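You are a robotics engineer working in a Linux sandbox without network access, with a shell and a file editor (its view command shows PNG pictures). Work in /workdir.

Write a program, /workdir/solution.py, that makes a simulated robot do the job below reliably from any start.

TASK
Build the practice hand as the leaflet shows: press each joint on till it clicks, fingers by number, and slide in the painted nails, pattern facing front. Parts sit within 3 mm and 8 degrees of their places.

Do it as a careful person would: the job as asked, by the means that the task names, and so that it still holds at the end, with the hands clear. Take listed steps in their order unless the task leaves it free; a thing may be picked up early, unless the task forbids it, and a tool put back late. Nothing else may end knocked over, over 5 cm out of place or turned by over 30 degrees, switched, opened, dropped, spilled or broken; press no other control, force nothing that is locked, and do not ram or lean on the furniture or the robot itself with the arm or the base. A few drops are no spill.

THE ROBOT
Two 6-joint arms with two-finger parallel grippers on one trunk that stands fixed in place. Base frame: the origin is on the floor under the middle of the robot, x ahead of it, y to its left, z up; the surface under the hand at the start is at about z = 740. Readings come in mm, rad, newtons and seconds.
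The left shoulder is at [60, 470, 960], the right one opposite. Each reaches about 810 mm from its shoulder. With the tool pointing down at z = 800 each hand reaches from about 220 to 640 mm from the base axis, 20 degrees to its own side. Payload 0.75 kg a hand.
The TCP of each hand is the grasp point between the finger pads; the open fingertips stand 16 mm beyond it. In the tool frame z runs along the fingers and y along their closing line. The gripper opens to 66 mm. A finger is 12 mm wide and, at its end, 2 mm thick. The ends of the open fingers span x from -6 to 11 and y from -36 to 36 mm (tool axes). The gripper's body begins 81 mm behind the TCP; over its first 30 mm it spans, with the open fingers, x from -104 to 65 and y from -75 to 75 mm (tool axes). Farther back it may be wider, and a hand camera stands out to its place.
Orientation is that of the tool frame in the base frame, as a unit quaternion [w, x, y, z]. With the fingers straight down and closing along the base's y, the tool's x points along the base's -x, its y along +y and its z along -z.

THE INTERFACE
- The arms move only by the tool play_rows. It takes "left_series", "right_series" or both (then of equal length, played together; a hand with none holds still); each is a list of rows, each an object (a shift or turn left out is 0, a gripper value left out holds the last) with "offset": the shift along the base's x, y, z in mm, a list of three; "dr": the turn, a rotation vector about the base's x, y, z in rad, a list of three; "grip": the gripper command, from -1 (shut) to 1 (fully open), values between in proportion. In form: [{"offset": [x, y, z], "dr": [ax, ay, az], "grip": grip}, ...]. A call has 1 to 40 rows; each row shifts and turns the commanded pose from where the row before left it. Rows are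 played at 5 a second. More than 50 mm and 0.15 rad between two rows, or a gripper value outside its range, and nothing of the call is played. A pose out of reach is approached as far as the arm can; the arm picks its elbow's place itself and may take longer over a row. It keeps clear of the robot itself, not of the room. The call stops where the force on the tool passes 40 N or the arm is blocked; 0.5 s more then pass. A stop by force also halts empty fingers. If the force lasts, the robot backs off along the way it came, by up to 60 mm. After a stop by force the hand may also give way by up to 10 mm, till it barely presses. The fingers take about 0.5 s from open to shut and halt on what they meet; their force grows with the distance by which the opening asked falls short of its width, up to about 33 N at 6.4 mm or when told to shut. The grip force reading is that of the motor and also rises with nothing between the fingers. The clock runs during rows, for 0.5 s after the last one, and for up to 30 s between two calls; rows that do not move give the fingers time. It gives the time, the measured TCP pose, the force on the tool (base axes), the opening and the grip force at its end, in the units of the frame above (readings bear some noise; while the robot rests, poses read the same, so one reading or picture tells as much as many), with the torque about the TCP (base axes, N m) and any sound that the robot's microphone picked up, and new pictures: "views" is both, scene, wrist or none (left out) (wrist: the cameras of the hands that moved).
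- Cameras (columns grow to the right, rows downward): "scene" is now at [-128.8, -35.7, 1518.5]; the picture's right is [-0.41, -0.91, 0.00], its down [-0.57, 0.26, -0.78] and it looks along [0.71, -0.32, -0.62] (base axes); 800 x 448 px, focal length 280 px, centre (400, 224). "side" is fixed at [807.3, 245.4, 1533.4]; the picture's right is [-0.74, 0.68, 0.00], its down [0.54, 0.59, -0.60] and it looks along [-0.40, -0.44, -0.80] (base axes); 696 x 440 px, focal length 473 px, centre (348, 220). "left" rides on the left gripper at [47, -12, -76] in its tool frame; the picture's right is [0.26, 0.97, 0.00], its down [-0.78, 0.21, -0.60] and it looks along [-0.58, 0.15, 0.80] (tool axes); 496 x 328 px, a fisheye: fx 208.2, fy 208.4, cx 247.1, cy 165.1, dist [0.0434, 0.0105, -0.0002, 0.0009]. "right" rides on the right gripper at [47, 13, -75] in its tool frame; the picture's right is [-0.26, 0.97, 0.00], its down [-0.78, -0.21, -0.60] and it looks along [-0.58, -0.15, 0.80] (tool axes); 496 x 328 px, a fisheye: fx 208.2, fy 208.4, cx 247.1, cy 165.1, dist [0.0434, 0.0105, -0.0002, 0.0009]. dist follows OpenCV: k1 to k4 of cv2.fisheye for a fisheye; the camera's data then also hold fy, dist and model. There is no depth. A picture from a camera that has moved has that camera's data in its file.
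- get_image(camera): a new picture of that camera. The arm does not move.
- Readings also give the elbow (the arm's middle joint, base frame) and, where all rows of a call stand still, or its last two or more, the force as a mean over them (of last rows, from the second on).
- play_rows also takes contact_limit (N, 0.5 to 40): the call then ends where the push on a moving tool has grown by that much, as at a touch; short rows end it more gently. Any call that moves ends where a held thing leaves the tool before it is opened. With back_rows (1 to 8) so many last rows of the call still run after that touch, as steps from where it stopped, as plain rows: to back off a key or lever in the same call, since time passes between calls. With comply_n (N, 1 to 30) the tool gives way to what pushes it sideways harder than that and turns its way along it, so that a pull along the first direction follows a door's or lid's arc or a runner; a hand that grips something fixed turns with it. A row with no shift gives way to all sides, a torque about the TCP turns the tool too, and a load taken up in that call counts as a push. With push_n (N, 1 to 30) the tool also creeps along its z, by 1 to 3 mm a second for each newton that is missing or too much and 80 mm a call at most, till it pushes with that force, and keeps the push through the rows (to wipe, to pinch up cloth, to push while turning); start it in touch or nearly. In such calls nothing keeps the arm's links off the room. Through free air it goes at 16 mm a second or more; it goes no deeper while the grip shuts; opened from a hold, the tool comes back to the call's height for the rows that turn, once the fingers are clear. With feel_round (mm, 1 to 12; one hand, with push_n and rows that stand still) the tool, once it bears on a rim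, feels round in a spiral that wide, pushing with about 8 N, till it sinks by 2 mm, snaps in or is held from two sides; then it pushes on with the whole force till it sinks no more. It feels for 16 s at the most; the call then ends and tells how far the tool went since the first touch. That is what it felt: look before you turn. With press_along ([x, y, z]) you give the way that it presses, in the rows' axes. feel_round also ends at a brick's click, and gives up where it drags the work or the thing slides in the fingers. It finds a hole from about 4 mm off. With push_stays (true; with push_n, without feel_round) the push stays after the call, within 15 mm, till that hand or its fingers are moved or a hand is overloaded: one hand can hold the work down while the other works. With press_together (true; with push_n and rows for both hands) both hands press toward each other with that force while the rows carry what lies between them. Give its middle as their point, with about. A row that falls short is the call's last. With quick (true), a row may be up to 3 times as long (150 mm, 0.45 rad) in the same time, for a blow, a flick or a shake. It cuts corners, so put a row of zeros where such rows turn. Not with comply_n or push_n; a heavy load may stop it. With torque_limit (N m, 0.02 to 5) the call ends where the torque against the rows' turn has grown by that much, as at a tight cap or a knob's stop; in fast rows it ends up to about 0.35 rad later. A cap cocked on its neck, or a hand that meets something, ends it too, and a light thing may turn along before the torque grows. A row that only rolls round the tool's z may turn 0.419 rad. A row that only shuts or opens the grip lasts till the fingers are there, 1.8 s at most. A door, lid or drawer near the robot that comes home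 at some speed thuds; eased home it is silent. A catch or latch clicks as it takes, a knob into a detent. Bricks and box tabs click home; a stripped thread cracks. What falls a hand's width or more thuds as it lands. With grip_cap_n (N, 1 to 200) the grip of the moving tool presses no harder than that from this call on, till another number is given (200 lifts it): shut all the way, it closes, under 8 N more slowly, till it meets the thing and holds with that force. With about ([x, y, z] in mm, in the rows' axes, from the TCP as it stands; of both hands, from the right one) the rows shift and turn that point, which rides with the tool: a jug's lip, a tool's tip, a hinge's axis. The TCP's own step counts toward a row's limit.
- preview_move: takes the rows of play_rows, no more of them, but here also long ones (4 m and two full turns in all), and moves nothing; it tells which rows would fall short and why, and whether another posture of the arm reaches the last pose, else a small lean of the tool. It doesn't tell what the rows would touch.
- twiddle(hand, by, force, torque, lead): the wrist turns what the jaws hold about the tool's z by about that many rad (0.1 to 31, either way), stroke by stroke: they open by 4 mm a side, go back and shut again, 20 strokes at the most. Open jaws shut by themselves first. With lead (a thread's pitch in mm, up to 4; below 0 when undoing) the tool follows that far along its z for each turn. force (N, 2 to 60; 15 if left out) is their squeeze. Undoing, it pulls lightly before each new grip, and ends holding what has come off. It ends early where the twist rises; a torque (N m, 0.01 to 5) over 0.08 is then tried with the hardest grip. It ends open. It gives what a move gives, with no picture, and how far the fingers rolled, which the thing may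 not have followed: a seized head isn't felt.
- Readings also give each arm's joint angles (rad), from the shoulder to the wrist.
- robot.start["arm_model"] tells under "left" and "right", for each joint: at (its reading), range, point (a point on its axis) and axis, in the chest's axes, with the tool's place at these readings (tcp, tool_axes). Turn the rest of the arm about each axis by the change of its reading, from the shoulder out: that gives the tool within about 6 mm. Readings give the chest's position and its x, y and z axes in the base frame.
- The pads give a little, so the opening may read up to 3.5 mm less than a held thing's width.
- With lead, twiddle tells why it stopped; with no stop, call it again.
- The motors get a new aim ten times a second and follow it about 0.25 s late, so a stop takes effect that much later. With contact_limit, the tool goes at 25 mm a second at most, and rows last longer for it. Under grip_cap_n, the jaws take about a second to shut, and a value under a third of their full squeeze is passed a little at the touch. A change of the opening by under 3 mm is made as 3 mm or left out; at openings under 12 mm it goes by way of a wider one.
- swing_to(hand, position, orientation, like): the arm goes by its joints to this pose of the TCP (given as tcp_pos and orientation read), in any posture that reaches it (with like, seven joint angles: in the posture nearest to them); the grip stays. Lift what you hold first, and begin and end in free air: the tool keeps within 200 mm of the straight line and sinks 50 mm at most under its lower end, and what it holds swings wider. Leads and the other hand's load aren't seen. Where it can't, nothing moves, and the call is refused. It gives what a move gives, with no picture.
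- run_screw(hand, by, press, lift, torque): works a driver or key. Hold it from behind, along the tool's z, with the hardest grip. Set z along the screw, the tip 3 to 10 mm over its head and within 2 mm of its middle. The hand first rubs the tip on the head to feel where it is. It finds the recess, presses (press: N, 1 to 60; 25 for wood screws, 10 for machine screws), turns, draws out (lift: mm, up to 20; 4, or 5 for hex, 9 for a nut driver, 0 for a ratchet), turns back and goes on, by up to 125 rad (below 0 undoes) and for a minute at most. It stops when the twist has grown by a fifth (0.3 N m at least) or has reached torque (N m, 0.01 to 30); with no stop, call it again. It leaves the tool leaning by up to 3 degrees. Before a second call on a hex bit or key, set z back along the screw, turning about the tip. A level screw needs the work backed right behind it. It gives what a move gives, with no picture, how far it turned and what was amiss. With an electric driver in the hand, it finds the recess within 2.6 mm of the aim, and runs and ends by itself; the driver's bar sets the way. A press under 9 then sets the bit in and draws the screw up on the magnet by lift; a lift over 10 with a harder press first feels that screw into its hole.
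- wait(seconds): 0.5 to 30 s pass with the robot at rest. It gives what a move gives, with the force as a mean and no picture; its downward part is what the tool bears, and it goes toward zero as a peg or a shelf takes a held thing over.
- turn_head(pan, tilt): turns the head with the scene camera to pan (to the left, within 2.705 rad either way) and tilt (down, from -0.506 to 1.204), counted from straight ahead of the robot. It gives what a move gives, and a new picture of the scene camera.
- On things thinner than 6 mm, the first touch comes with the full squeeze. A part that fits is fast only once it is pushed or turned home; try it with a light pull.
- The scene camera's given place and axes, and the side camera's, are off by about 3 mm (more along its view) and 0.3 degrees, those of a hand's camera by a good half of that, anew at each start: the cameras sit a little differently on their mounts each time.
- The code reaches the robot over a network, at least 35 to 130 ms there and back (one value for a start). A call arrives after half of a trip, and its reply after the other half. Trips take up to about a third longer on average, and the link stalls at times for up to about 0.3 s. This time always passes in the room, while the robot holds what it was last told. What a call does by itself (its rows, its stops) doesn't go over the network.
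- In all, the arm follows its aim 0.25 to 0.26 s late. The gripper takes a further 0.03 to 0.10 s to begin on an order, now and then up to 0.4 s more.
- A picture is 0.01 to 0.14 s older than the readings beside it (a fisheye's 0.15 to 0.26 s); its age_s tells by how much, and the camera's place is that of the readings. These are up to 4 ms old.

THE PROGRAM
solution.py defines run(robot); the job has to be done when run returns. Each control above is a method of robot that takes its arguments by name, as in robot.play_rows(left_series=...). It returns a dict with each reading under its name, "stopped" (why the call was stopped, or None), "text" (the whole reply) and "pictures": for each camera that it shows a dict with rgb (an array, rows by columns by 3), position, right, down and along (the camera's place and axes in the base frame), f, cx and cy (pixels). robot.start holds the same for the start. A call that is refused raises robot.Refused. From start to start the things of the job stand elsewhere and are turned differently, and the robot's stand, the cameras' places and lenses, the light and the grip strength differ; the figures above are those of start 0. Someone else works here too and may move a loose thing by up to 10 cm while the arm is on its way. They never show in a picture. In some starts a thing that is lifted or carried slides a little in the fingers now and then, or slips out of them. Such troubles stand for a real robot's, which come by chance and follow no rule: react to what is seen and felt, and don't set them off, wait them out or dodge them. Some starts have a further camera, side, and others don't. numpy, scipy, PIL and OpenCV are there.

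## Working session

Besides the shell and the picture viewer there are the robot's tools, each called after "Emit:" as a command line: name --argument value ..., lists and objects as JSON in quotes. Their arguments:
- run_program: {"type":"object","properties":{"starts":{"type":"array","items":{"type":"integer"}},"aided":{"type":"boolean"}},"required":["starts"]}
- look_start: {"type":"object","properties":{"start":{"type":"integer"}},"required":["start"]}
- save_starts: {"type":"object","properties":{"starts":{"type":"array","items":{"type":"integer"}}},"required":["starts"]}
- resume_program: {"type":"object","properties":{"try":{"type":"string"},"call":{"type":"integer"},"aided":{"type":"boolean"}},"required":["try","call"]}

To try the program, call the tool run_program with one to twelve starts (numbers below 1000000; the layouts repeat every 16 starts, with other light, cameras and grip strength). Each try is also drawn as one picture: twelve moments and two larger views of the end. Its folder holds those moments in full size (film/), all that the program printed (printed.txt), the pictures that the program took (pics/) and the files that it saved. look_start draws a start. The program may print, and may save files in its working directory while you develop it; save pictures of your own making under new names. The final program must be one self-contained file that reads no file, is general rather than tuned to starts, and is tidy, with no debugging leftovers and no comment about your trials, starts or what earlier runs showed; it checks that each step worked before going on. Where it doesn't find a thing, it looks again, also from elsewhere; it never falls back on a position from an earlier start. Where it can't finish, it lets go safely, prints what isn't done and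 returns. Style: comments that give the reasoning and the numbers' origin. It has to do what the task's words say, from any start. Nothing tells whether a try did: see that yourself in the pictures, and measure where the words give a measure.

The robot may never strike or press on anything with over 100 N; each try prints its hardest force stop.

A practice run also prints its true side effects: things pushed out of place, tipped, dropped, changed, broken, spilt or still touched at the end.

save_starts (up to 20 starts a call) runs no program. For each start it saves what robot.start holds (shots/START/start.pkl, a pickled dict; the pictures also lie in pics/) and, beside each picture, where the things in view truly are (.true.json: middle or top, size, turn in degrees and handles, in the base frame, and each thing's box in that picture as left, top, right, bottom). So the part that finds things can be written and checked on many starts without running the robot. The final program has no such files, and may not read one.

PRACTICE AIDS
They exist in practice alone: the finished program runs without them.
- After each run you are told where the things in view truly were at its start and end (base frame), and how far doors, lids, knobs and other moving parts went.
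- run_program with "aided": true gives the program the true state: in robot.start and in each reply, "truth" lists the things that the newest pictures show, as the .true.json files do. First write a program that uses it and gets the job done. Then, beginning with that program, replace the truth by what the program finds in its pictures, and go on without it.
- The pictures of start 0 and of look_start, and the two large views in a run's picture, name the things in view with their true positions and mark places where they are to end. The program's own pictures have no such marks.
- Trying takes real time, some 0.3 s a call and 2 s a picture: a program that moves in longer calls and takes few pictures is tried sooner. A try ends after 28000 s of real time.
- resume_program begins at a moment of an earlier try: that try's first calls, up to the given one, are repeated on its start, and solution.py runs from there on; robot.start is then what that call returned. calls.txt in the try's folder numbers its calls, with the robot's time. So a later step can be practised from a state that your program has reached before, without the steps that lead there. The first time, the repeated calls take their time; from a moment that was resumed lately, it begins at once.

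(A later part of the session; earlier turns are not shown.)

```bash
cd /workdir; cat src/i_scout.py src/e_clearance.py; cat dev/rig.py dev/x40.py
```

```text
# ---------------------------------------------------------------- moving about and searching

PARKED = np.array([0., -0.55, 2.1, 0., 1.4, 0.])    # folded, straight ahead of the shoulder
# Views of the board: a point of it, then azimuth, tilt and roll of the tool. They
# differ in every joint, so that they also calibrate the arms.
TOUR = {'right': ((120, -25, 0, 5, 0), (70, -15, 30, 25, 0), (250, -90, -45, -10, 0), (200, 0, 70, 20, 0),
                  (210, 105, -10, 5, 0), (150, 15, 0, 25, 0), (290, 0, -70, 10, 0), (150, -25, 0, 0, 150),
                  (10, -45, 0, 28, 0)),
        'left': ((-110, -25, 0, 8, 0), (-70, -15, 20, 25, 0), (-150, -25, -55, 10, 0), (-110, -25, 60, 25, 0),
                 (-50, 15, -10, 33, 0), (-130, -60, 0, 5, 140), (0, -15, 20, 38, 0))}
# The same for the table round the board.
OUTSKIRTS = {'right': ((40, -190, 0, -5, 0), (60, -170, 60, 10, 0), (200, -190, -30, -15, 0), (380, -100, -40, -10, 0),
                       (350, -150, 20, -10, 0), (70, 110, 20, 30, 0), (130, 130, -10, 25, 0)),
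             'left': ((-40, -190, 0, -5, 0), (-60, -170, 60, 10, 0), (-200, -190, -30, -15, 0), (-300, -60, -30, -5, 0),
                      (-70, 110, 20, 30, 0), (-170, 120, -10, 25, 0))}


def aimed(arm, point, distance, azimuth, tilt, roll=0):
    """Poses of the tool in which its camera has a point in the part of the picture that is free of the jaws."""
    sight = unit(np.array([-0.3, -0.12 * SIDE[arm.hand], 0.95]))
    camera = arm.mount[:3, 3] + np.multiply.outer(distance, sight)
    return shift(*point) @ leaning(azimuth, tilt, roll) @ shift(*-camera.T)


class Scout(Bench):
    """Moves the hands through free air and finds the kit with their cameras."""

    def go(self, arm, pose, at_least=0.):
        """Goes to over a pose, as near to it as is safe without a look."""
        held = self.held(arm)
        load = apply(held.pose, held.cloud(4)) if held else np.zeros((0, 3))
        up, across = way_to(arm, pose, self.relief([held], self.other(arm)), load, at_least)
        if held or arm.width > OPEN - 5:
            arm.follow(up + across)
        else:
            arm.follow(up)
            arm.follow(across or [arm.q], opening=OPEN)

    def park(self, arm):
        if np.abs(arm.q - PARKED).max() > 0.2:
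            self.go(arm, arm.pose_at(PARKED))

    def travel(self, arm, pose, at_least=0.):
        """The other arm first gets out of the way."""
        self.park(self.other(arm))
        self.go(arm, pose, at_least)

    def watch(self, arm, point):
        """Brings the other hand's camera to where it sees a point at right angles to this one's."""
        watcher = self.other(arm)
        azimuth, tilt, distance = grid(np.arange(-90, 91, 15), (10, 22, 35, 48, 60, 72), (140, 160, 185, 220, 260, 300))
        tools = aimed(watcher, point, distance, azimuth, tilt)
        sights = unit(point - apply_each(tools, watcher.mount[:3, 3]))
        costs = (np.where(spare(watcher.joints_for(tools)) > 0, distance / 60, np.inf) + 2 * np.abs(sights[:, Z] + 0.1)
                 + 4 * (sights @ unit(point - arm.camera.world()[:3, 3])) ** 2)
        relief = self.relief(arm=arm)
        for k in np.argsort(costs)[:np.isfinite(costs).sum()]:
            if relief.gaps(tools[k:k + 1], np.vstack(hand_points(OPEN)), [22])[0, 0] > 14:
                note('watch', describe(tools[k]), distance[k])    # DEV
                return self.go(watcher, tools[k])
        raise Trouble('there is no place to watch from')

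    def sight_of(self, arm, point, azimuth, tilt, roll=0, distance=230):
        """Looks at a point from about the given side, counted from the shoulder's; None if the hand can't."""
        side, ahead = SIDE[arm.hand], np.degrees(np.arctan2(*(point - shoulder(arm.hand))[1::-1]))
        aside, steeper, farther = grid(np.arange(-30, 31, 15), np.arange(-20, 41, 5), (0, -30, 40))
        tools = aimed(arm, point, distance + farther, ahead + side * azimuth + aside, tilt + steeper, side * roll)
        costs = np.abs(aside) / 15 + np.abs(steeper) / 7 + np.abs(farther) / 25
        clear = self.relief().gaps(tools, np.vstack(hand_points(OPEN, True)), [13])[0] > 15
        costs[~clear | (spare(arm.joints_for(tools)) < 0.1)] = np.inf
        for k in np.argsort(costs)[:min(3, np.isfinite(costs).sum())]:
            try:
                self.travel(arm, tools[k])
            except NoWay:
                continue
            return self.sight(self.look(arm, 2), arm.casts)

    def tour(self, stops):
        sights = [self.sight_of(arm, apply(self.board.pose, (x, y, 0)), *angles)
                  for arm in self.arms for x, y, *angles in stops[arm.hand]]
        return [sight for sight in sights if sight]

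    def circle(self, point):
        """Sights of the table round a point from four sides."""
        point = np.r_[point[:2], TABLE + 15]
        arms = sorted(self.arms, key=lambda arm: norm(point - shoulder(arm.hand)))
        second = arms[1] if norm(point - shoulder(arms[1].hand)) < 720 else arms[0]
        sights = [self.sight_of(arm, point, *angles) for arm, angles in (
            (arms[0], (-50, 5)), (arms[0], (0, 25)), (arms[0], (60, 15)), (second, (15, 5)))]
        return [sight for sight in sights if sight]

    def find_missing(self, sights):
        """Large parts first, as they may hide the others."""
        for sight in sights:
            self.check_loose(sight)
        for kinds in (('cuff',), ('palm',), ('finger', 'tip')):
            wanted = [part for part in self.missing if part.kind in kinds]
            if wanted and sights:
                for part in Search(sights, self.board, self.stand, self.parts, wanted[0].paint).find(wanted):
                    note('found', part.name, part.middle(), 'lying' * int(part.lying()))    # DEV
                    self.missing.remove(part)
                    self.parts.append(part)
                    if part.last_seen is not None and norm(part.middle() - part.last_seen) > 15:
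                        part.shunned = []
        self.lay_floor()

    def search(self):
        """Looks for the missing parts where they were last seen, then all over the board, then round it."""
        sights = []
        for part in list(self.missing):
            if part in self.missing and part.last_seen is not None:
                sights += self.circle(part.last_seen)
                self.find_missing(sights)
        for stops in (TOUR, OUTSKIRTS):
            if self.missing:
                sights += self.tour(stops)
                self.find_missing(sights)
        for part in self.missing:
            part.last_seen = None

    def survey(self):
        """Finds the board with the head's camera, then the kit and the clutter with those of the hands."""
        for arm in self.arms:
            self.park(arm)
        for pan, tilt in ((-0.1, 0.75), (-0.4, 0.65), (0.2, 0.85)):
            picture = self.robot.turn_head(pan=pan, tilt=tilt)['pictures']['scene']
            view = View(picture, Frame(camera_pose(picture)), [self.board, self.stand])
            self.board_found = find_board(view, self.board, self.stand)
            if self.board_found:
                break
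        else:
            raise Trouble('the board was not found')
        self.lay_floor()
        sights = self.tour(TOUR)
        if min(len(arm.sightings) for arm in self.arms) < 4:
            raise Trouble("the hands' cameras don't make out the board")
        for sight in sights:    # the first pictures gain from what later ones showed of the stand
            Fit([sight], [self.board, self.stand], {sight.frame: spread(1.5, 0.5)}, (4, 3, 2))
        for number, slot in zip(nails_in_rack(sights, self.board), RACK_SLOTS):
            nail = next(part for part in self.missing if part.name == 'nail %d' % number)
            nail.pose = self.board.pose @ shift(*slot)
            self.missing.remove(nail)
            self.parts.append(nail)
        self.find_missing(sights)
        if self.missing:
            sights += self.tour(OUTSKIRTS)
            self.find_missing(sights)
        self.clutter = clutter([self.sight(view, [])] + sights, self.board, self.parts)
        self.lay_floor()


# ---------------------------------------------------------------- keeping clear

# The hand behind its jaws, in tool axes: rail, camera mount, housing and wrist. The rail is as
# the robot's description gives it; the corners of the next two were felt by touching the table.
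HAND_BODY = [block(*box, 'robot') for box in ((-40, 40, -75, 75, -111, -81), (30, 65, -32, 32, -115, -85),
                                              (-104, -40, -25, 25, -145, -96), (-36, 36, -36, 36, -235, -111))]
FOREARM_BODY = block(-35, 35, -35, 35, -FOREARM, 0, 'robot')
FOREARM_POINTS = FOREARM_BODY.cloud(30)
# Grades of room: beside and under the jaws, beside and under the rest (mm), and the cost of having no more.
GRADES = ((6, 2, 20, 12, 0.), (3.5, 2, 13, 8, 0.3), (2, 1.5, 8, 5, 1.), (0.8, 0.5, 5, 3, 3.), (0, 0, 3, 2, 6.))


@functools.lru_cache(None)
def hand_points(opening, coarse=False):
    """Points on the jaws and on the rest of the hand."""
    jaws = [solid.cloud(pitch * (5 if coarse else 1)) + [0, side * opening / 2, 0]
            for side in (1, -1) for solid, pitch in zip(jaw_shapes(side), (6, 2.5))]
    jaws += [solid.points + [0, side * opening / 2, 0] for side in (1, -1) for solid in jaw_shapes(side)]
    body = [solid.cloud(40 if coarse else 10) for solid in HAND_BODY] + [solid.points for solid in HAND_BODY]
    return np.vstack(jaws), np.vstack(body)


@functools.lru_cache(None)
def arm_points():
    """Points on hand and forearm, close enough together to leave no holes in a relief."""
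    return np.vstack([solid.cloud(5) for solid in HAND_BODY]), FOREARM_BODY.cloud(5)


def arm_cloud(arm):
    hand, forearm = arm_points()
    return np.vstack([apply(arm.tool.pose, hand), apply(links(arm.hand, arm.q)[2], forearm)]
                     + [apply(jaw.world(), jaw.cloud(3)) for jaw in arm.jaws])


class Relief:
    """The height of all that a hand has to keep off, on a grid.

    What is clear of it at one height is clear all the way up, so hands come and go from above.
    """
    CELL, CORNER, SIZE = 1.5, np.array([-50., -700.]), (700, 930)

    def __init__(self, floor, clouds=()):
        self.tops = {0: floor.astype(np.float32)}
        for points in clouds:
            np.maximum.at(self.tops[0].ravel(), self.cells(points), points[:, Z].astype(np.float32))

    @classmethod
    def places(cls):
        rows, columns = grid(*map(np.arange, cls.SIZE))
        return (np.c_[rows, columns] + 0.5) * cls.CELL + cls.CORNER

    def cells(self, points):
        row, column = (np.clip((points[..., k] - self.CORNER[k]) / self.CELL, 0, self.SIZE[k] - 1).astype(np.int32)
                       for k in (X, Y))
        return row * self.SIZE[1] + column

    def top(self, beside):
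        """The highest thing within so many mm of each cell."""
        if beside not in self.tops:
            steps = np.arange(-int(beside / self.CELL + 0.5), int(beside / self.CELL + 0.5) + 1) * self.CELL
            self.tops[beside] = cv2.dilate(self.tops[0], np.uint8(np.hypot(steps, steps[:, None]) <= beside + 0.75))
        return self.tops[beside].ravel()

    def gaps(self, poses, points, besides):
        """For each margin and pose, the least height of points that ride with the pose."""
        found = [np.zeros((len(besides), 0))]
        for first in range(0, len(poses), 500):
            some = poses[first:first + 500].astype(np.float32)
            placed = points.astype(np.float32) @ np.swapaxes(some[:, :3, :3], 1, 2) + some[:, None, :3, 3]
            cells = self.cells(placed)
            found.append([(placed[..., Z] - self.top(beside)[cells]).min(1) for beside in besides])
        return np.hstack(found)

    def cost(self, poses, opening, coarse=False):
        """The cost of each pose of the tool by its grade of room."""
        beside_jaws, under_jaws, beside_body, under_body, costs = np.array(GRADES).T
        if coarse:    # few points need wide margins
            beside_jaws, beside_body = [12] * len(GRADES), [20] * len(GRADES)
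        jaws, body = hand_points(opening, coarse)
        clear = ((self.gaps(poses, jaws, beside_jaws) >= under_jaws[:, None])
                 & (self.gaps(poses, body, beside_body) >= under_body[:, None]))
        return np.where(clear, costs[:, None], np.inf).min(0)


class NoWay(Trouble):
    """Nothing has moved, as no way was found."""


def way_to(arm, pose, relief, load, at_least=0.):
    """Joint angles for going up, and for going across and down to over a pose, as low as is safe but at_least so high.

    load holds the points of what the hand carries; an empty hand opens once it is up.
    """
    points = np.vstack(hand_points(round(arm.width) if len(load) else OPEN, True) + (load,))
    margin = 13    # long moves arrive up to 8 mm off

    def room(q):
        q = np.asarray(q)
        forearm = relief.gaps(links(arm.hand, q)[2], FOREARM_POINTS, [margin])[0]
        return np.minimum(relief.gaps(arm.pose_at(q), points, [margin])[0], forearm)

    def limited(q):
        return np.clip(q, LOWEST - 0.12, HIGHEST + 0.12)

    def rise(start, least):
        """Up till the hand is clear, and as straight as the joints allow; the elbow stays 0.4 rad from straight."""
        q = arm.joints_for(shift(z=least + np.arange(0, 200, 10.)) @ start, 594)
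        q = limited(q[:max(1, int(np.cumprod(spare(q) > -0.3).sum()))])
        clear = np.nonzero(room(q) >= margin)[0]
        return q[:clear[0] + 1] if len(clear) else q

    up, down = rise(arm.tool.pose, 0), rise(pose, at_least)
    up = up - up[0] + arm.q
    # Turning joint 2 back lifts the whole arm; bending joint 3 as well draws it in.
    detours = [np.array([0, -back, bend, 0, 0, 0]) for back, bend in (
        (0, 0), (0.1, 0), (0.22, 0), (0.35, 0.25), (0.5, 0.2), (0.7, 0.6), (1, 0.8))]
    best, best_room = None, 3.
    for a, b in sorted(itertools.product(detours, detours), key=lambda pair: norm(pair[0]) + norm(pair[1])):
        corners = [up[-1], limited(up[-1] + a), limited(down[-1] + b), down[-1]]
        steps = np.vstack([np.linspace(p, q, int(np.abs(q - p).max() / 0.04) + 2) for p, q in zip(corners, corners[1:])])
        least = room(steps).min()
        if least > best_room:
            best, best_room = corners, least
        if least >= min(margin, room([up[-1], down[-1]]).min()) - 2:
            break
    if best is None:
        raise NoWay('there is no clear way for the %s hand' % arm.hand)
    return list(up[1:]), [q for q, before in zip(best[1:], best) if norm(q - before) > 0]
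from dbg import *
import sol,traceback
KIND={'cuff':'cuff','palm':'palm','fingertip':'tip','finger':'finger','thumb':'finger','nail':'nail'}
def fmt(t):
    if isinstance(t,str): return t
    return str(np.round(np.array(t,float)*([1,1,1,57.3,57.3,57.3] if np.size(t)==6 else 1),1))
def log(*things):
    with open('notes.txt','a') as f: f.write('[%d] '%R[0].n+' '.join(fmt(t) for t in things if not (isinstance(t,str) and not t))+'\n')
R=[None];sol.note=log
class Quiet(Spy):
    def __getattr__(s,k):
        if k.startswith('__'): raise AttributeError(k)
        def f(**kw):
            r=getattr(s._r,k)(**kw);s.n+=1
            ex=[l[:170] for l in r['text'].split('\n') if l and not l.startswith(('left_','right_','time_s','chest','head','left joints','right joints','truth','stops so far','pictures','taken'))]
            if ex or r.get('stopped'): log('TEXT',str(ex),str(r.get('stopped'))[:40])
            if r.get('truth'): s.truth=r['truth']
            with open('calls.pkl','ab') as g: pickle.dump((s.n,k,kw,{a:b for a,b in r.items() if a not in('pictures','text')}),g)
            return r
        return f
def bname(s,b): return getattr(b,'name','board' if b is s.board else 'stand' if b is s.stand else 'jaw%d'%(1 if b.solids[0].middle[1]>0 else -1))
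class Rig(Job):
    def view(s,arm):
        v=super().view(arm);v.file='pics/%03d_%s.png'%(s.robot.n,arm.hand);return v
    def trace(s,tag,V,fitted):
        with open('trace.pkl','ab') as f:
            pickle.dump((s.robot.n,tag,[(getattr(v,'file',None),v.frame.world(),[(bname(s,b),b.world(),b in fitted) for b in v.bodies]) for v in V]),f)
    def seen(s,arm,view,fit,before):
        V=view if isinstance(view,list) else [view];s.trace('look',V,fit.bodies)
        log('   look',arm.hand[0],' '.join('%s %d/%d'%(bname(s,b).replace(' ','')[:7],h,t) for b,h,t in zip(fit.bodies,fit.hits,fit.tried) if t>5),step_between(before,arm.tool.pose),'stand',untwist(s.stand.pose)[[0,1,5]]*[1,1,57.3])
    def located(s,views,part,fits,fit,before):
        s.trace('locate',views,[part])
        log('   locate',part.name,'%d/%d'%(fit.hits.sum(),fit.tried.sum()),'' if fit.share()>=FOUND else 'FAILED',untwist(inv(before)@part.pose),str([int(f[0]) for f in fits]) if fits[1:] else '')
    def checkpoint(s,joint):
        r=s.robot;s.call=r.n;log('=====',joint.name,'t=%d'%s.arms[0].reply['time_s'])
        bodies=s.parts+s.missing;G=[p.grasps for p in bodies];f=s.floor
        for a in s.arms+[s]: a.robot=None
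        for p in bodies: p.grasps=None;p.clouds={}
        s.floor=None;s.board.clouds={};s.stand.clouds={}
        pickle.dump(s,open('s%04d.pkl'%r.n,'wb'));s.floor=f
        for a in s.arms+[s]: a.robot=r
        for p,g in zip(bodies,G): p.grasps=g
def told(s,spot,J): log('   spot',spot,', '.join('%s %d %.2f'%(p.name,m,sh) for m,sh,M,p in J[:3]))
Search.told=told
def load_state(path):
    s=pickle.load(open('/workdir/runs/'+path,'rb'))
    for p in s.parts+s.missing:
        q=Part(p.kind,p.number);p.grasps,p.shapes,p.solids,p.length=q.grasps,q.shapes,q.solids,q.length
        for k,v in vars(q).items(): vars(p).setdefault(k,v)
    s.lay_floor();return s
def resume(robot,path):
    robot=R[0]=Quiet(robot);s=load_state(path);robot.n=s.call
    for a in s.arms+[s]: a.robot=robot
    for a in s.arms: a.take(robot.start)
    return s
def go(robot,path=None,until=None,most=4):
    t=time.time()
    if path: job=resume(robot,path)
    else: R[0]=Quiet(robot);job=Rig(R[0])
    class Done(Exception): pass
    cp=Rig.checkpoint;count={}
    def checkpoint(s,j):
        cp(s,j);count[j.name]=count.get(j.name,0)+1
        if j.name==until or count[j.name]>most: raise Done
    Rig.checkpoint=checkpoint
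    try:
        if not path: job.survey()
        job.build();job.finish()
    except Done: print('stopped early')
    except Exception: print(traceback.format_exc()[-900:])
    print('calls',R[0].n,'real %d s'%(time.time()-t),'cpu %d'%time.process_time())
from rig import *
def experiment(robot,path,todo):
    job=resume(robot,path)
    try:
        for where,n,top in todo:
            joint=next(j for j in job.joints if j.name=='tip %d'%n)
            part=min([p for p in job.loose() if p.kind=='tip'],key=lambda p:norm(p.middle()[:2]-where))
            log('#### tip',part.middle(),'on',n)
            for _ in range(4):
                plan=job.plan(part,joint);job.pick(part,plan);arm=job.holder(part);dest=plan.destination(arm,part.grasp)
                if dest is plan.seat: break
                job.put_down(part,arm,dest)
            joint.entry=top;job.align(part,arm,joint);joint.entry=9
            place=lambda:apply(inv(joint.world()),arm.at(part.pose[:3,3]))
            pads=apply(part.pose,(0,0,apply(inv(part.pose),(PAD_MIDDLE,0,8))[Z]))
            middle=job.stand.world()[:3,3];outward=(arm.at(pads)-middle)*[1,1,0]
            way=unit(middle+outward*min(1,40/(norm(outward)+1e-9))-arm.at(pads))
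            for _ in range(3):
                stuck=0
                while stuck<2 and place()[Z]>.5:
                    z=place()[Z];arm.nudge(apply(joint.world(),(0,0,z-2.5))-arm.at(part.pose[:3,3]),part.pose[:3,3]);log('to',place(),arm.force)
                    stuck=(stuck+1)*(z-place()[Z]<1)
                z=place()[Z];arm.brace()
                for f in range(3,28,3):
                    arm.bear(pads,f*way);log('bear',f,place(),arm.force)
                    if z-place()[Z]>5: break
                arm.ease(pads);log('eased',place(),arm.force)
                if place()[Z]<1.5: break
            part.attach(joint.base());part.pose,part.fixed,joint.part=joint.seat,True,part
            job.release(part,arm,joint.base());job.look(job.other(arm),3)
            log('truth',str([(t['name'][9:],t['centre']) for t in job.robot.truth if t['centre'][2]>850]))
            job.checkpoint(joint)
    except Exception: print(traceback.format_exc()[-900:])
```

```bash
cd /workdir; cat src/g_finding.py; ls runs | tail -12; ls
```

```text
# ---------------------------------------------------------------- finding things

TABLE = 740.    # from the robot's description
# log(R / G) and log(B / G) of the coloured things, against white; measured in the hands' pictures.
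HUES = {'skin': (0.21, -0.17), 'green': (-0.2, -0.12), 'orange': (0.55, -0.25), 'blue': (-0.3, 0.19),
        'pink': (0.4, 0.2), 'purple': (0.22, 0.52), 'board': (-0.1, 0.08)}


def find_board(view, board, stand):
    """Places the board where its four sides and its stand are darker inside than outside; tells if it fits there."""
    pitch = 5.
    x, y = grid(np.arange(150, 900, pitch), np.arange(-700, 700, pitch))
    pixels = view.pixels(np.c_[x, y, np.full(len(x), TABLE + BOARD_THICKNESS)]).astype(np.float32).reshape(150, -1, 2)
    light = np.log(10 + cv2.remap(view.image.mean(2), pixels, None, cv2.INTER_LINEAR, borderMode=cv2.BORDER_REPLICATE))
    u, v = grid(*[np.arange(-70, 71) * pitch] * 2)
    in_reach = (np.abs(x - 500) < 200) & (np.abs(y) < 300)    # of both hands
    best = (-np.inf,)
    for yaw in rad(np.arange(-130, -49, 2.5)):
        along, across, _ = apply(turn(Z, -yaw), np.c_[u, v, 0 * u]).T
        rims = [(np.hypot(u, v) - 58, True)] + [rim for sign in (1, -1) for rim in (
            (sign * along - 300, np.abs(across) < 105), (sign * across - 105, np.abs(along) < 300))]
        score = 0
        for outside, span in rims:
            light_band, dark_band = (span & (np.abs(outside - middle) < 8) for middle in (8, -8))
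            kernel = light_band / light_band.sum() - dark_band / dark_band.sum()
            score += np.minimum(cv2.filter2D(light, -1, kernel.reshape(141, 141)), 0.3).ravel() * in_reach
        best = max(best, (score.max(), x[score.argmax()], y[score.argmax()], yaw))
    board.pose = shift(best[1], best[2], TABLE + BOARD_THICKNESS) @ turn(Z, best[3])
    return Fit([view], [board, stand], {board: sliding(10, 5)}, (4, 3, 2)).share() > 0.55


class Sight(View):
    """A view that is kept to find things in: its camera and the jaws stay where they were."""
    STRIDE = 2    # px between the rays that tell what is hidden

    def __init__(self, view, fixtures, jaws, casts):
        vars(self).update(vars(view))
        self.frame = Frame(view.frame.world())
        self.fixtures = self.bodies = fixtures + [Frame(jaw.world(), None, jaw.shapes) for jaw in jaws]
        self.size = self.image[::self.STRIDE, ::self.STRIDE].shape[:2]
        pixels = self.STRIDE * np.stack(grid(*map(np.arange, self.size))[::-1], 1).astype(float)
        self.beams = self.rays(pixels)
        self.depth, paint, _ = self.cast(self.beams)
        self.depth[~self.inside(pixels) | self.grown(paint == INK['robot'], 3)] = 0
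        # The board's own colour tells the cast of light and camera; casts holds that of its first pictures.
        logs = np.log(cv2.GaussianBlur(self.image, (0, 0), 0.8) + 2)
        self.hue = (logs[..., [0, 2]] - logs[..., [1]]).reshape(-1, 2)
        on_board = self.hue.reshape(self.image.shape[:2] + (2,))[::self.STRIDE, ::self.STRIDE].reshape(-1, 2)
        on_board = on_board[(paint == INK['board']) & (self.depth > 0)]
        if len(casts) < 5 and len(on_board) > 300:
            casts.append(np.median(on_board, axis=0) - HUES['board'])
        self.hue -= np.median(casts, axis=0) if casts else 0

    def grown(self, mask, by):
        return cv2.dilate(np.uint8(mask).reshape(self.size), np.ones((2 * by + 1,) * 2)).ravel() > 0

    def covered(self, bodies):
        return self.grown(self.cast(self.beams, bodies)[2] >= 0, 1)

    def sample(self, points):
        """For points in space: the hue seen there, the ray's number and a weight, which is 0 where hidden."""
        local = apply(inv(self.frame.world()), points)
        distance = norm(local, axis=1)
        column, row = np.clip(np.round(self.project(local)), 0, np.array(self.image.shape[1::-1]) - 1).astype(int).T
        beam = row // self.STRIDE * self.size[1] + column // self.STRIDE
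        weight = (self.depth[beam] > distance - 3) * (local[:, Z] > 0) * np.minimum(self.focal[0] / distance, 1)
        return self.hue[row * self.image.shape[1] + column], beam, weight.astype(np.float32)


def shows(hues, paint):
    """Whether each hue is that of a paint; shade deepens it, and gloss and blur pale it."""
    share = (hues @ [1, 1j]) / complex(*HUES[paint])
    return (np.abs(np.angle(share)) < 0.42) & (np.abs(share) > 0.55) & (np.abs(share) < 1.9)


def ground(board, places):
    """The height of board or table at some places."""
    local = apply(inv(board.world()), np.c_[places, np.zeros(len(places))])
    return TABLE + BOARD_THICKNESS * (np.abs(local[:, :2]) < (300, 105)).all(1)


def clutter(sights, board, parts):
    """The height of what else stands on the table, for the cells of a relief.

    A column rises as long as it looks coloured from most sides, or isn't seen at all.
    """
    places = Relief.places().reshape(Relief.SIZE + (2,))[2::5, 2::5]
    size, places = places.shape[:2], places.reshape(-1, 2)
    hidden = [sight.covered(parts) for sight in sights]
    tops = np.full(len(places), TABLE)
    rising = np.nonzero(ground(board, places) == TABLE)[0]
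    for z in TABLE + np.arange(5, 115, 10):
        votes = np.zeros(len(rising))
        for sight, mask in zip(sights, hidden):
            hues, beam, weight = sight.sample(np.c_[places[rising], np.full(len(rising), z)])
            votes += weight * np.where(mask[beam], -0.01, (norm(hues, axis=1) > 0.16) - 0.6)
        rising = rising[votes >= 0]
        tops[rising] = z + 15
    tops = cv2.morphologyEx(tops.reshape(size), cv2.MORPH_OPEN, np.ones((2, 2)))
    return np.kron(cv2.dilate(tops, np.ones((3, 3))), np.ones((5, 5)))


def nails_in_rack(sights, board):
    """The number of the nail in each slot, by colour; the one without a colour is the thumb's."""
    x, z = grid((-3, 0, 3), (18, 24, 30))
    votes = np.zeros((len(RACK_SLOTS), 6))
    for sight, (k, slot) in itertools.product(sights, enumerate(RACK_SLOTS)):
        hues, _, weight = sight.sample(apply(board.world(), np.c_[x, 0 * x, z] + slot))
        votes[k, 2:] += [weight @ shows(hues, COLOUR[n]) for n in (2, 3, 4, 5)]
    return max(itertools.permutations(COLOUR), key=lambda order: votes[range(5), order].sum())


def leeway(pose, mm, degrees):
    """What is known of a resting part; a lying one may be propped up on something."""
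    if abs(pose[Z, Z]) > 0.7:
        return spread((mm, mm, 0.5), (1, 1, degrees), pose)
    return spread((mm, 1.5, mm), (degrees, degrees, degrees))


class Search:
    """Looks for loose parts of one paint: first where all sights agree on its colour, then by their outlines."""
    CELL, LEVELS, YAWS = 2., (8., 24., 40.), rad(np.arange(0, 360, 10))

    def __init__(self, sights, board, stand, known, paint):
        self.sights, self.board, self.known, self.paint = sights, board, list(known), paint
        axes = np.arange(230, 800, self.CELL), np.arange(-520, 420, self.CELL)    # the table within reach
        self.size, self.places = tuple(map(len, axes)), np.stack(grid(*axes), 1)
        self.ground = ground(board, self.places) + 17 * (norm(self.places - stand.world()[:2, 3], axis=1) < 55)
        points = np.vstack([np.c_[self.places, self.ground + level] for level in self.LEVELS])
        self.samples = []
        for sight in sights:
            hues, beam, weight = sight.sample(points)
            self.samples.append((shows(hues, paint), beam, weight))
        self.spent = np.zeros(len(points), bool)
        self.explain(self.known)

    def explain(self, parts):
        """What these parts cover in the pictures says nothing about others."""
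        for sight, (_, beam, weight) in zip(self.sights, self.samples):
            weight[sight.covered(parts)[beam]] = 0

    def stencil(self, part, pose):
        """The cells that a resting part fills, level by level."""
        steps = np.arange(-(part.length // 4 + 22), part.length // 4 + 23) * self.CELL
        z, x, y = grid(self.LEVELS, steps, steps)
        points = apply(inv(pose), np.c_[x, y, z])
        filled = np.zeros(len(points), bool)
        for solid in part.solids:
            near = np.nonzero(norm(points - solid.middle, axis=1) < solid.radius)[0]
            filled[near] |= (solid.distance(points[near]) < 0) & (solid.paint == INK[self.paint])
        return filled.reshape(len(self.LEVELS), len(steps), -1).astype(np.float32)

    def guesses(self, stencils, demand):
        """Parts and poses whose stencils fit the best spot about equally well.

        A cell counts for a part where more than the share demand of the sights shows the paint.
        """
        agreed = sum(weight * (shown - demand) for shown, _, weight in self.samples) / (
            sum(weight for _, _, weight in self.samples) + 0.5)
        agreed = np.where(self.spent, -0.3, agreed).astype(np.float32).reshape((-1,) + self.size)
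        scores = np.array([sum(cv2.filter2D(layer, -1, cells, borderType=cv2.BORDER_CONSTANT)
                               for layer, cells in zip(agreed, stencil) if cells.any()).ravel() / np.sqrt(stencil.sum())
                           for _, _, _, stencil in stencils])
        spot = self.places[scores.max(0).argmax()]
        near = np.nonzero(norm(self.places - spot, axis=1) < 12)[0]
        scores, best = scores[:, near], {}
        for (part, rest, yaw, _), row in zip(stencils, scores):
            if row.max() > max(0.8, 0.75 * scores.max(), best.get((part, rest), (0,))[0]):
                best[part, rest] = row.max(), near[row.argmax()], yaw
        return spot, [(part, rest, cell, yaw) for (part, rest), (_, cell, yaw) in best.items()]

    def poses(self, part, rest, cell, yaw):
        """A blob doesn't tell which way round a part is, unless it stands on a keyed holder."""
        at = shift(*self.places[cell], self.ground[cell])
        if rest:
            return [at @ turn(Z, yaw + half) @ pose for half in (0, np.pi) for pose in part.rests()[1:]]
        if not part.round:
            return [at @ turn(Z, yaw + half) for half in (0, np.pi)]
        holders = [self.board.world() @ shift(*place) for place in HOLDERS]
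        return ([pose for pose in holders if norm(pose[:3, 3] - at[:3, 3]) < 5]
                or [at @ turn(Z, angle) for angle in self.YAWS[::4]])

    def judge(self, part, pose):
        """Fits a guess to the nearest sights; its merit is the outline that is found less that which isn't."""
        part.parent, part.pose = None, pose
        for sight in self.sights:
            sight.bodies = sight.fixtures + self.known + [part]
        clear = [-sight.sample(part.middle()[None] + 3 * UP)[2][0] for sight in self.sights]
        sights = [self.sights[k] for k in np.argsort(clear)[:7]]
        # Each camera may be a millimetre off, which mustn't count against a guess.
        cameras = {sight.frame: sight.frame.pose for sight in sights}
        fit = Fit(sights, [part], {part: leeway(pose, 3, 8), **dict.fromkeys(cameras, spread(0.7, 0.01))}, (5, 3, 2))
        for camera, was in cameras.items():
            camera.pose = was
        return fit.merit(), fit.share(), part.pose

    def find(self, wanted):
        """Gives poses to the wanted parts that it finds and returns these."""
        wanted, found = list(wanted), []
        stencils = {part.name: [(rest, yaw, self.stencil(part, turn(Z, yaw) @ part.rests()[rest])) for rest in (0, 1)
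                                for yaw in self.YAWS[:36 if part.kind == 'palm' else 18 if rest or not part.round else 1]]
                    for part in {part.name: part for part in wanted}.values()}
        # Labels and pegs break up the paint of the smallest parts, so less is asked in the end.
        for demand in [0.7] * (len(wanted) + 1) + [0.55] * 4:
            if not wanted:
                break
            spot, guesses = self.guesses([(part, *entry) for part in {part.name: part for part in wanted}.values()
                                          for entry in stencils[part.name]], demand)
            if not guesses:
                continue
            judged = sorted(((*self.judge(part, pose), part) for part, *guess in guesses
                             for pose in self.poses(part, *guess)), key=lambda entry: -entry[0])
            merit, share, pose, part = judged[0]
            if part.round and abs(pose[Z, Z]) < 0.7:    # it may lie rolled to one side, though it seldom does
                judged += [(*self.judge(part, pose @ turn(Z, roll)), part) for roll in rad([-135, -90, -45, 45, 90, 135])]
                _, share, pose, part = max(judged, key=lambda entry: entry[0] + 15 * abs(entry[2][Z, Y]))
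            self.told(spot, sorted(judged, key=lambda entry: -entry[0] - 15 * abs(entry[2][Z, Y])))
            if share > 0.55:
                part.pose = pose
                wanted.remove(part)
                found.append(part)
                self.known.append(part)
                self.explain([part])
            self.spent |= np.tile(norm(self.places - spot, axis=1) < (10 if share > 0.35 else 30), len(self.LEVELS))
        return found

    def told(self, spot, judged):
        pass
035_start4
036_start14
036_start2
036_start6
036_start7
037_start3
037_start4
038_start3
038_start4
039_start17
039_start20
040_start20
dev
pics
runs
shots
solution.py
src
start0
tools
v
```

```bash
cd /workdir; cat dev/n.sh; grep -v '   look\|   locate\|   spot' runs/040_start20/notes.txt | cut -c1-150 | head -150
```

```text
#!/bin/bash
# n.sh run from to [all]
awk -v a=$2 -v b=$3 -F'[][]' '$2>=a && $2<=b' /workdir/runs/$1/notes.txt | { if [ -z "$4" ]; then grep -v "^\[[0-9]*\]    \(look\|spot\|locate\)" ; else cat; fi; } | sed 's/  */ /g; s/\[ /[/g; s/ \]/]/g' | cut -c1-190
[416] #### tip [ 544.9 -230.9  765.8] on 1.0
[416] tip [ 544.9 -230.9  765.8] right 2.9 az0 t60 [-0.  -7.8 28.5]
[424] gripped 17.9 [ 0.3 -0.5  0.8 -0.   0.8 -0.6] [-3.4 -1.5  2.4]
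[426] in hand [ 1.6  0.  -1.6 -1.  -0.7 -0.9]
[429] watch az-90 t72 220.0
[432] miss [-3.7  4.4 -3.3 -1.7 -0.7 -0.9]
[435] miss [ 1.5 -1.2  3.1  1.3  0.5 -1.3]
[447] check [-0.6  0.4 -0.2  1.3  0.4 -2.5]
[448] to [ 1.2  0.1 36.4] [1.8 1.2 1.3]
[449] to [-1.   1.5 35.2] [ -6.1 -10.   -0.1]
[450] to [ 0.2 -0.1 33.5] [ 7.1  9.9 -1.9]
[451] to [ 0.2  0.  33.4] [ 6.8 11.2 -0.9]
[452] to [ 0.2  0.2 32.9] [5.  9.2 0.6]
[453] bear 3.0 [-0.1  0.4 31.4] [0.8 3.3 1.7]
[454] bear 6.0 [-0.   0.2 29.8] [-0.4 -0.2  6.6]
[455] bear 9.0 [-0.2  0.2 29.1] [ 6.3  9.4 10.3]
[456] bear 12.0 [-0.2 -0.1 28.7] [ 3.   6.6 11. ]
[457] TEXT ['heard: snap'] None
[457] bear 15.0 [ 1.  -0.9 21.6] [ 7.1  9.7 10.3]
[458] eased [ 0.1 -1.1 21.7] [1.4 5.2 2. ]
[459] to [-0.2 -0.8 21.5] [2.9 7.  3.8]
[460] to [-0.7 -0.2 21.4] [1.6 6.5 5.5]
[461] bear 3.0 [-0.7 -0.2 21.3] [-2.3 -1.3  7.9]
[462] bear 6.0 [-0.2 -0.6 17.4] [-1.   0.2  7.7]
[463] bear 9.0 [-0.2 -0.5 14.2] [ 4.1  4.7 11.3]
[464] eased [-0.  -0.6 14.3] [-0.2 -2.2  1. ]
[465] to [-0.3  0.2 14.2] [3.3 8.  3.9]
[466] to [-0.7  0.3 14.1] [0.9 0.8 7.9]
[467] bear 3.0 [-0.3  0.3 11.8] [-0.4  2.   8.4]
[468] bear 6.0 [ 0.1 -0.4  7. ] [-1.9 -2.1 11.2]
[469] eased [ 0.1 -0.3  7.3] [-1.4 -2.1  3.6]
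[472] truth [('thumb', [539.0, 26.0, 859.0]), ('finger', [539.0, -9.0, 900.0]), ('finger', [540.0, -34.0, 904.0]), ('fingertip', [539.0, 26.0, 894.0])
[472] ===== tip 1 t=923
[472] #### tip [ 545.2 -150.6  765.8] on 5.0
[472] tip [ 545.2 -150.6  765.8] right 0.0 az75 t30 [-0.5  0.1 20.1]
[481] gripped 17.1 [ 0.1  1.1  0.8 -0.  -0.2  0.5] [3.6 1.  1.1]
[483] in hand [ 1.5 -0.  -1.  -0.  -2.6 -0.5]
[486] watch az-59 t72 185.0
[489] miss [-1.6 -2.1 -4.7  0.  -0.9  1.1]
[492] miss [-0.2  0.8  1.2 -0.1 -0.1  0.6]
[499] check [-0.2  0.1 -1.5 -1.  -0.2  0.8]
[500] to [-0.1  0.4 36.3] [5.  3.7 0.3]
[501] to [ 0.  -0.  33.3] [6.3 2.4 0.7]
[502] to [-0.  -0.  31.6] [7.6 4.5 1.4]
[503] to [ 0.4 -0.6 26.5] [ 2.9  2.1 -0.6]
[504] to [ 0.  -0.3 24.1] [5.8 3.7 0.6]
[505] to [-0.2  0.1 22. ] [3.  3.1 1.3]
[506] to [-0.5  0.6 21.6] [2.3 1.8 1.7]
[507] to [-0.1 -0.1 18.2] [3.1 3.5 1.3]
[508] to [ 0.3 -1.3 12.5] [1.6 1.6 0.7]
[509] to [ 0.2 -0.6  9.1] [1.3 2.  2. ]
[510] to [-0.7  0.9  7.7] [1.6 0.1 3.1]
[511] to [-1.   0.4  7. ] [3.2 2.  6.5]
[512] to [-0.5 -0.2  4.8] [4.  4.1 1. ]
[513] to [-0.5 -0.1  1.5] [5.7 5.  2.7]
[514] to [-0.5  0.1  0.6] [6.3 4.9 7.3]
[515] to [-0.5  0.1  0.6] [6.3 5.  7.2]
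[516] bear 3.0 [-0.6  0.2  0.5] [ 2.5  1.2 10.8]
[517] bear 6.0 [-0.6  0.2  0.5] [ 3.3  1.9 14.1]
[518] bear 9.0 [-0.4  0.1  0.4] [ 6.   4.4 15.3]
[519] bear 12.0 [-0.2 -0.2  0.2] [-1.5 -0.3 15.8]
[520] bear 15.0 [-0.6  0.   0.1] [ 6.6  4.5 21.8]
[521] bear 18.0 [-0.1 -0.1 -0. ] [ 1.1  0.5 22.5]
[522] bear 21.0 [-0.  -0.2 -0.2] [ 5.7  5.3 25.8]
[523] bear 24.0 [ 0.1 -0.3 -0.5] [ 6.9  4.9 30.1]
[524] bear 27.0 [-0.1 -0.4 -0.8] [ 5.4  2.6 30.6]
[525] eased [ 0.9 -0.6 -0.1] [0.1 1.7 0.7]
[528] truth [('thumb', [543.0, 25.0, 859.0]), ('fingertip', [540.0, -86.0, 927.0]), ('finger', [542.0, -10.0, 900.0]), ('finger', [542.0, -36.0, 904.0
[528] ===== tip 5 t=1017
[528] #### tip [ 517.5 -355.5  749.3] on 2.0
[528] tip [ 517.5 -355.5  749.3] right 6.7 az150 t0 [ 0.5 11.3 20.9] makeshift
[536] gripped 17.6 [-0.2 -0.2 -0.1 -0.4  0.5  0.3] [-2.5  0.2  3.6]
[538] in hand [ 0.3 -0.1 -0.3  0.8  0.3  0.4]
[543] put [ 0.5 -0.5  0.6  0.3 -0.3  0.6] [-5.5 -5.6  4.3] at [390.  -60.  748.8] az139 t19H lying
[545] tip [390.  -60.  748.8] right 2.7 az-30 t45 [ 0.  10.3 19.3]
[552] gripped 18.1 [ 0.7 -0.8 -1.1  0.1 -0.5 -0.2] [-3.3 -3.6  3. ]
[554] in hand [ 0.8  0.2 -1.8  1.2 -1.3 -1.2]
[559] put [ 0.8  0.2  1.8  0.9 -0.5 -0.4] [ 1.6 -0.4  4.5] at [390.  -60.  757.6] az88 t45H
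[561] tip [390.  -60.  757.6] right 0.2 az-29 t37 [ 0.2 -0.1 26.1]
[568] gripped 17.7 [ 0.6 -0.7 -0.9 -0.1 -0.3  0.8] [-0.8  0.6  4.2]
[570] in hand [ 0.7  0.1 -1.7  0.8 -0.9  0.7]
[573] watch az-75 t60 160.0
[576] miss [ 3.5 -1.5  0.1  2.1 -1.6 -0.3]
[579] miss [-0.7 -0.5  0.7 -0.9  0.2  0.7]
[586] check [ 0.4 -0.2 -0.1 -1.   0.5  0.8]
[587] to [-0.6 -0.3 25.1] [5.8 5.7 1.8]
[588] to [-0.6 -0.3 23.7] [5.2 5.9 1.4]
[589] to [ 1.3  0.3 19.8] [6.  6.6 0.7]
[590] to [ 0.9  1.  17.4] [6.6 3.7 0.1]
[591] to [ 0.4 -1.2 12.6] [ 4.9  3.4 -0.5]
[592] to [-1.3 -1.  10.8] [3.9 4.1 1.2]
[593] to [0.4 0.8 9.1] [1.7 2.6 1.7]
[594] to [0.1 0.8 8.2] [2.9 2.2 1.8]
[595] to [-0.4 -0.   5.1] [5.2 2.9 1.8]
[596] to [-0.5 -0.   1.9] [5.1 3.9 1.7]
[597] to [-0.4  0.3  0.7] [4.7 4.  4. ]
[598] to [-0.6  0.4  0.6] [5.3 4.4 5.4]
[599] to [-0.5  0.4  0.6] [4.8 5.6 6.4]
[600] bear 3.0 [-0.9  0.6  0.2] [ 3.   2.6 10. ]
[601] bear 6.0 [-0.9  0.4  0.2] [-0.5 -1.7 11.5]
[602] bear 9.0 [-1.   0.5  0.1] [ 2.   2.1 16. ]
[603] bear 12.0 [-1.2  0.6 -0. ] [-1.6 -0.4 18.3]
[604] bear 15.0 [-1.3  0.6 -0.1] [ 2.3  2.5 21.7]
[605] bear 18.0 [-1.3  0.5 -0.1] [ 3.7  3.1 24.7]
[606] bear 21.0 [-1.2  0.5 -0.2] [-2.5 -2.3 24.9]
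[607] bear 24.0 [-1.3  0.4 -0.9] [ 5.2  3.5 30.4]
[608] bear 27.0 [-1.4  0.5 -1.4] [ 3.7  3.8 29.9]
[609] eased [-0.6 -0.9 -0.7] [-0.9 -0.5 -0.6]
[612] truth [('thumb', [543.0, 24.0, 859.0]), ('fingertip', [540.0, -87.0, 927.0]), ('finger', [542.0, -11.0, 900.0]), ('finger', [542.0, -36.0, 904.0
[612] ===== tip 2 t=1178
```

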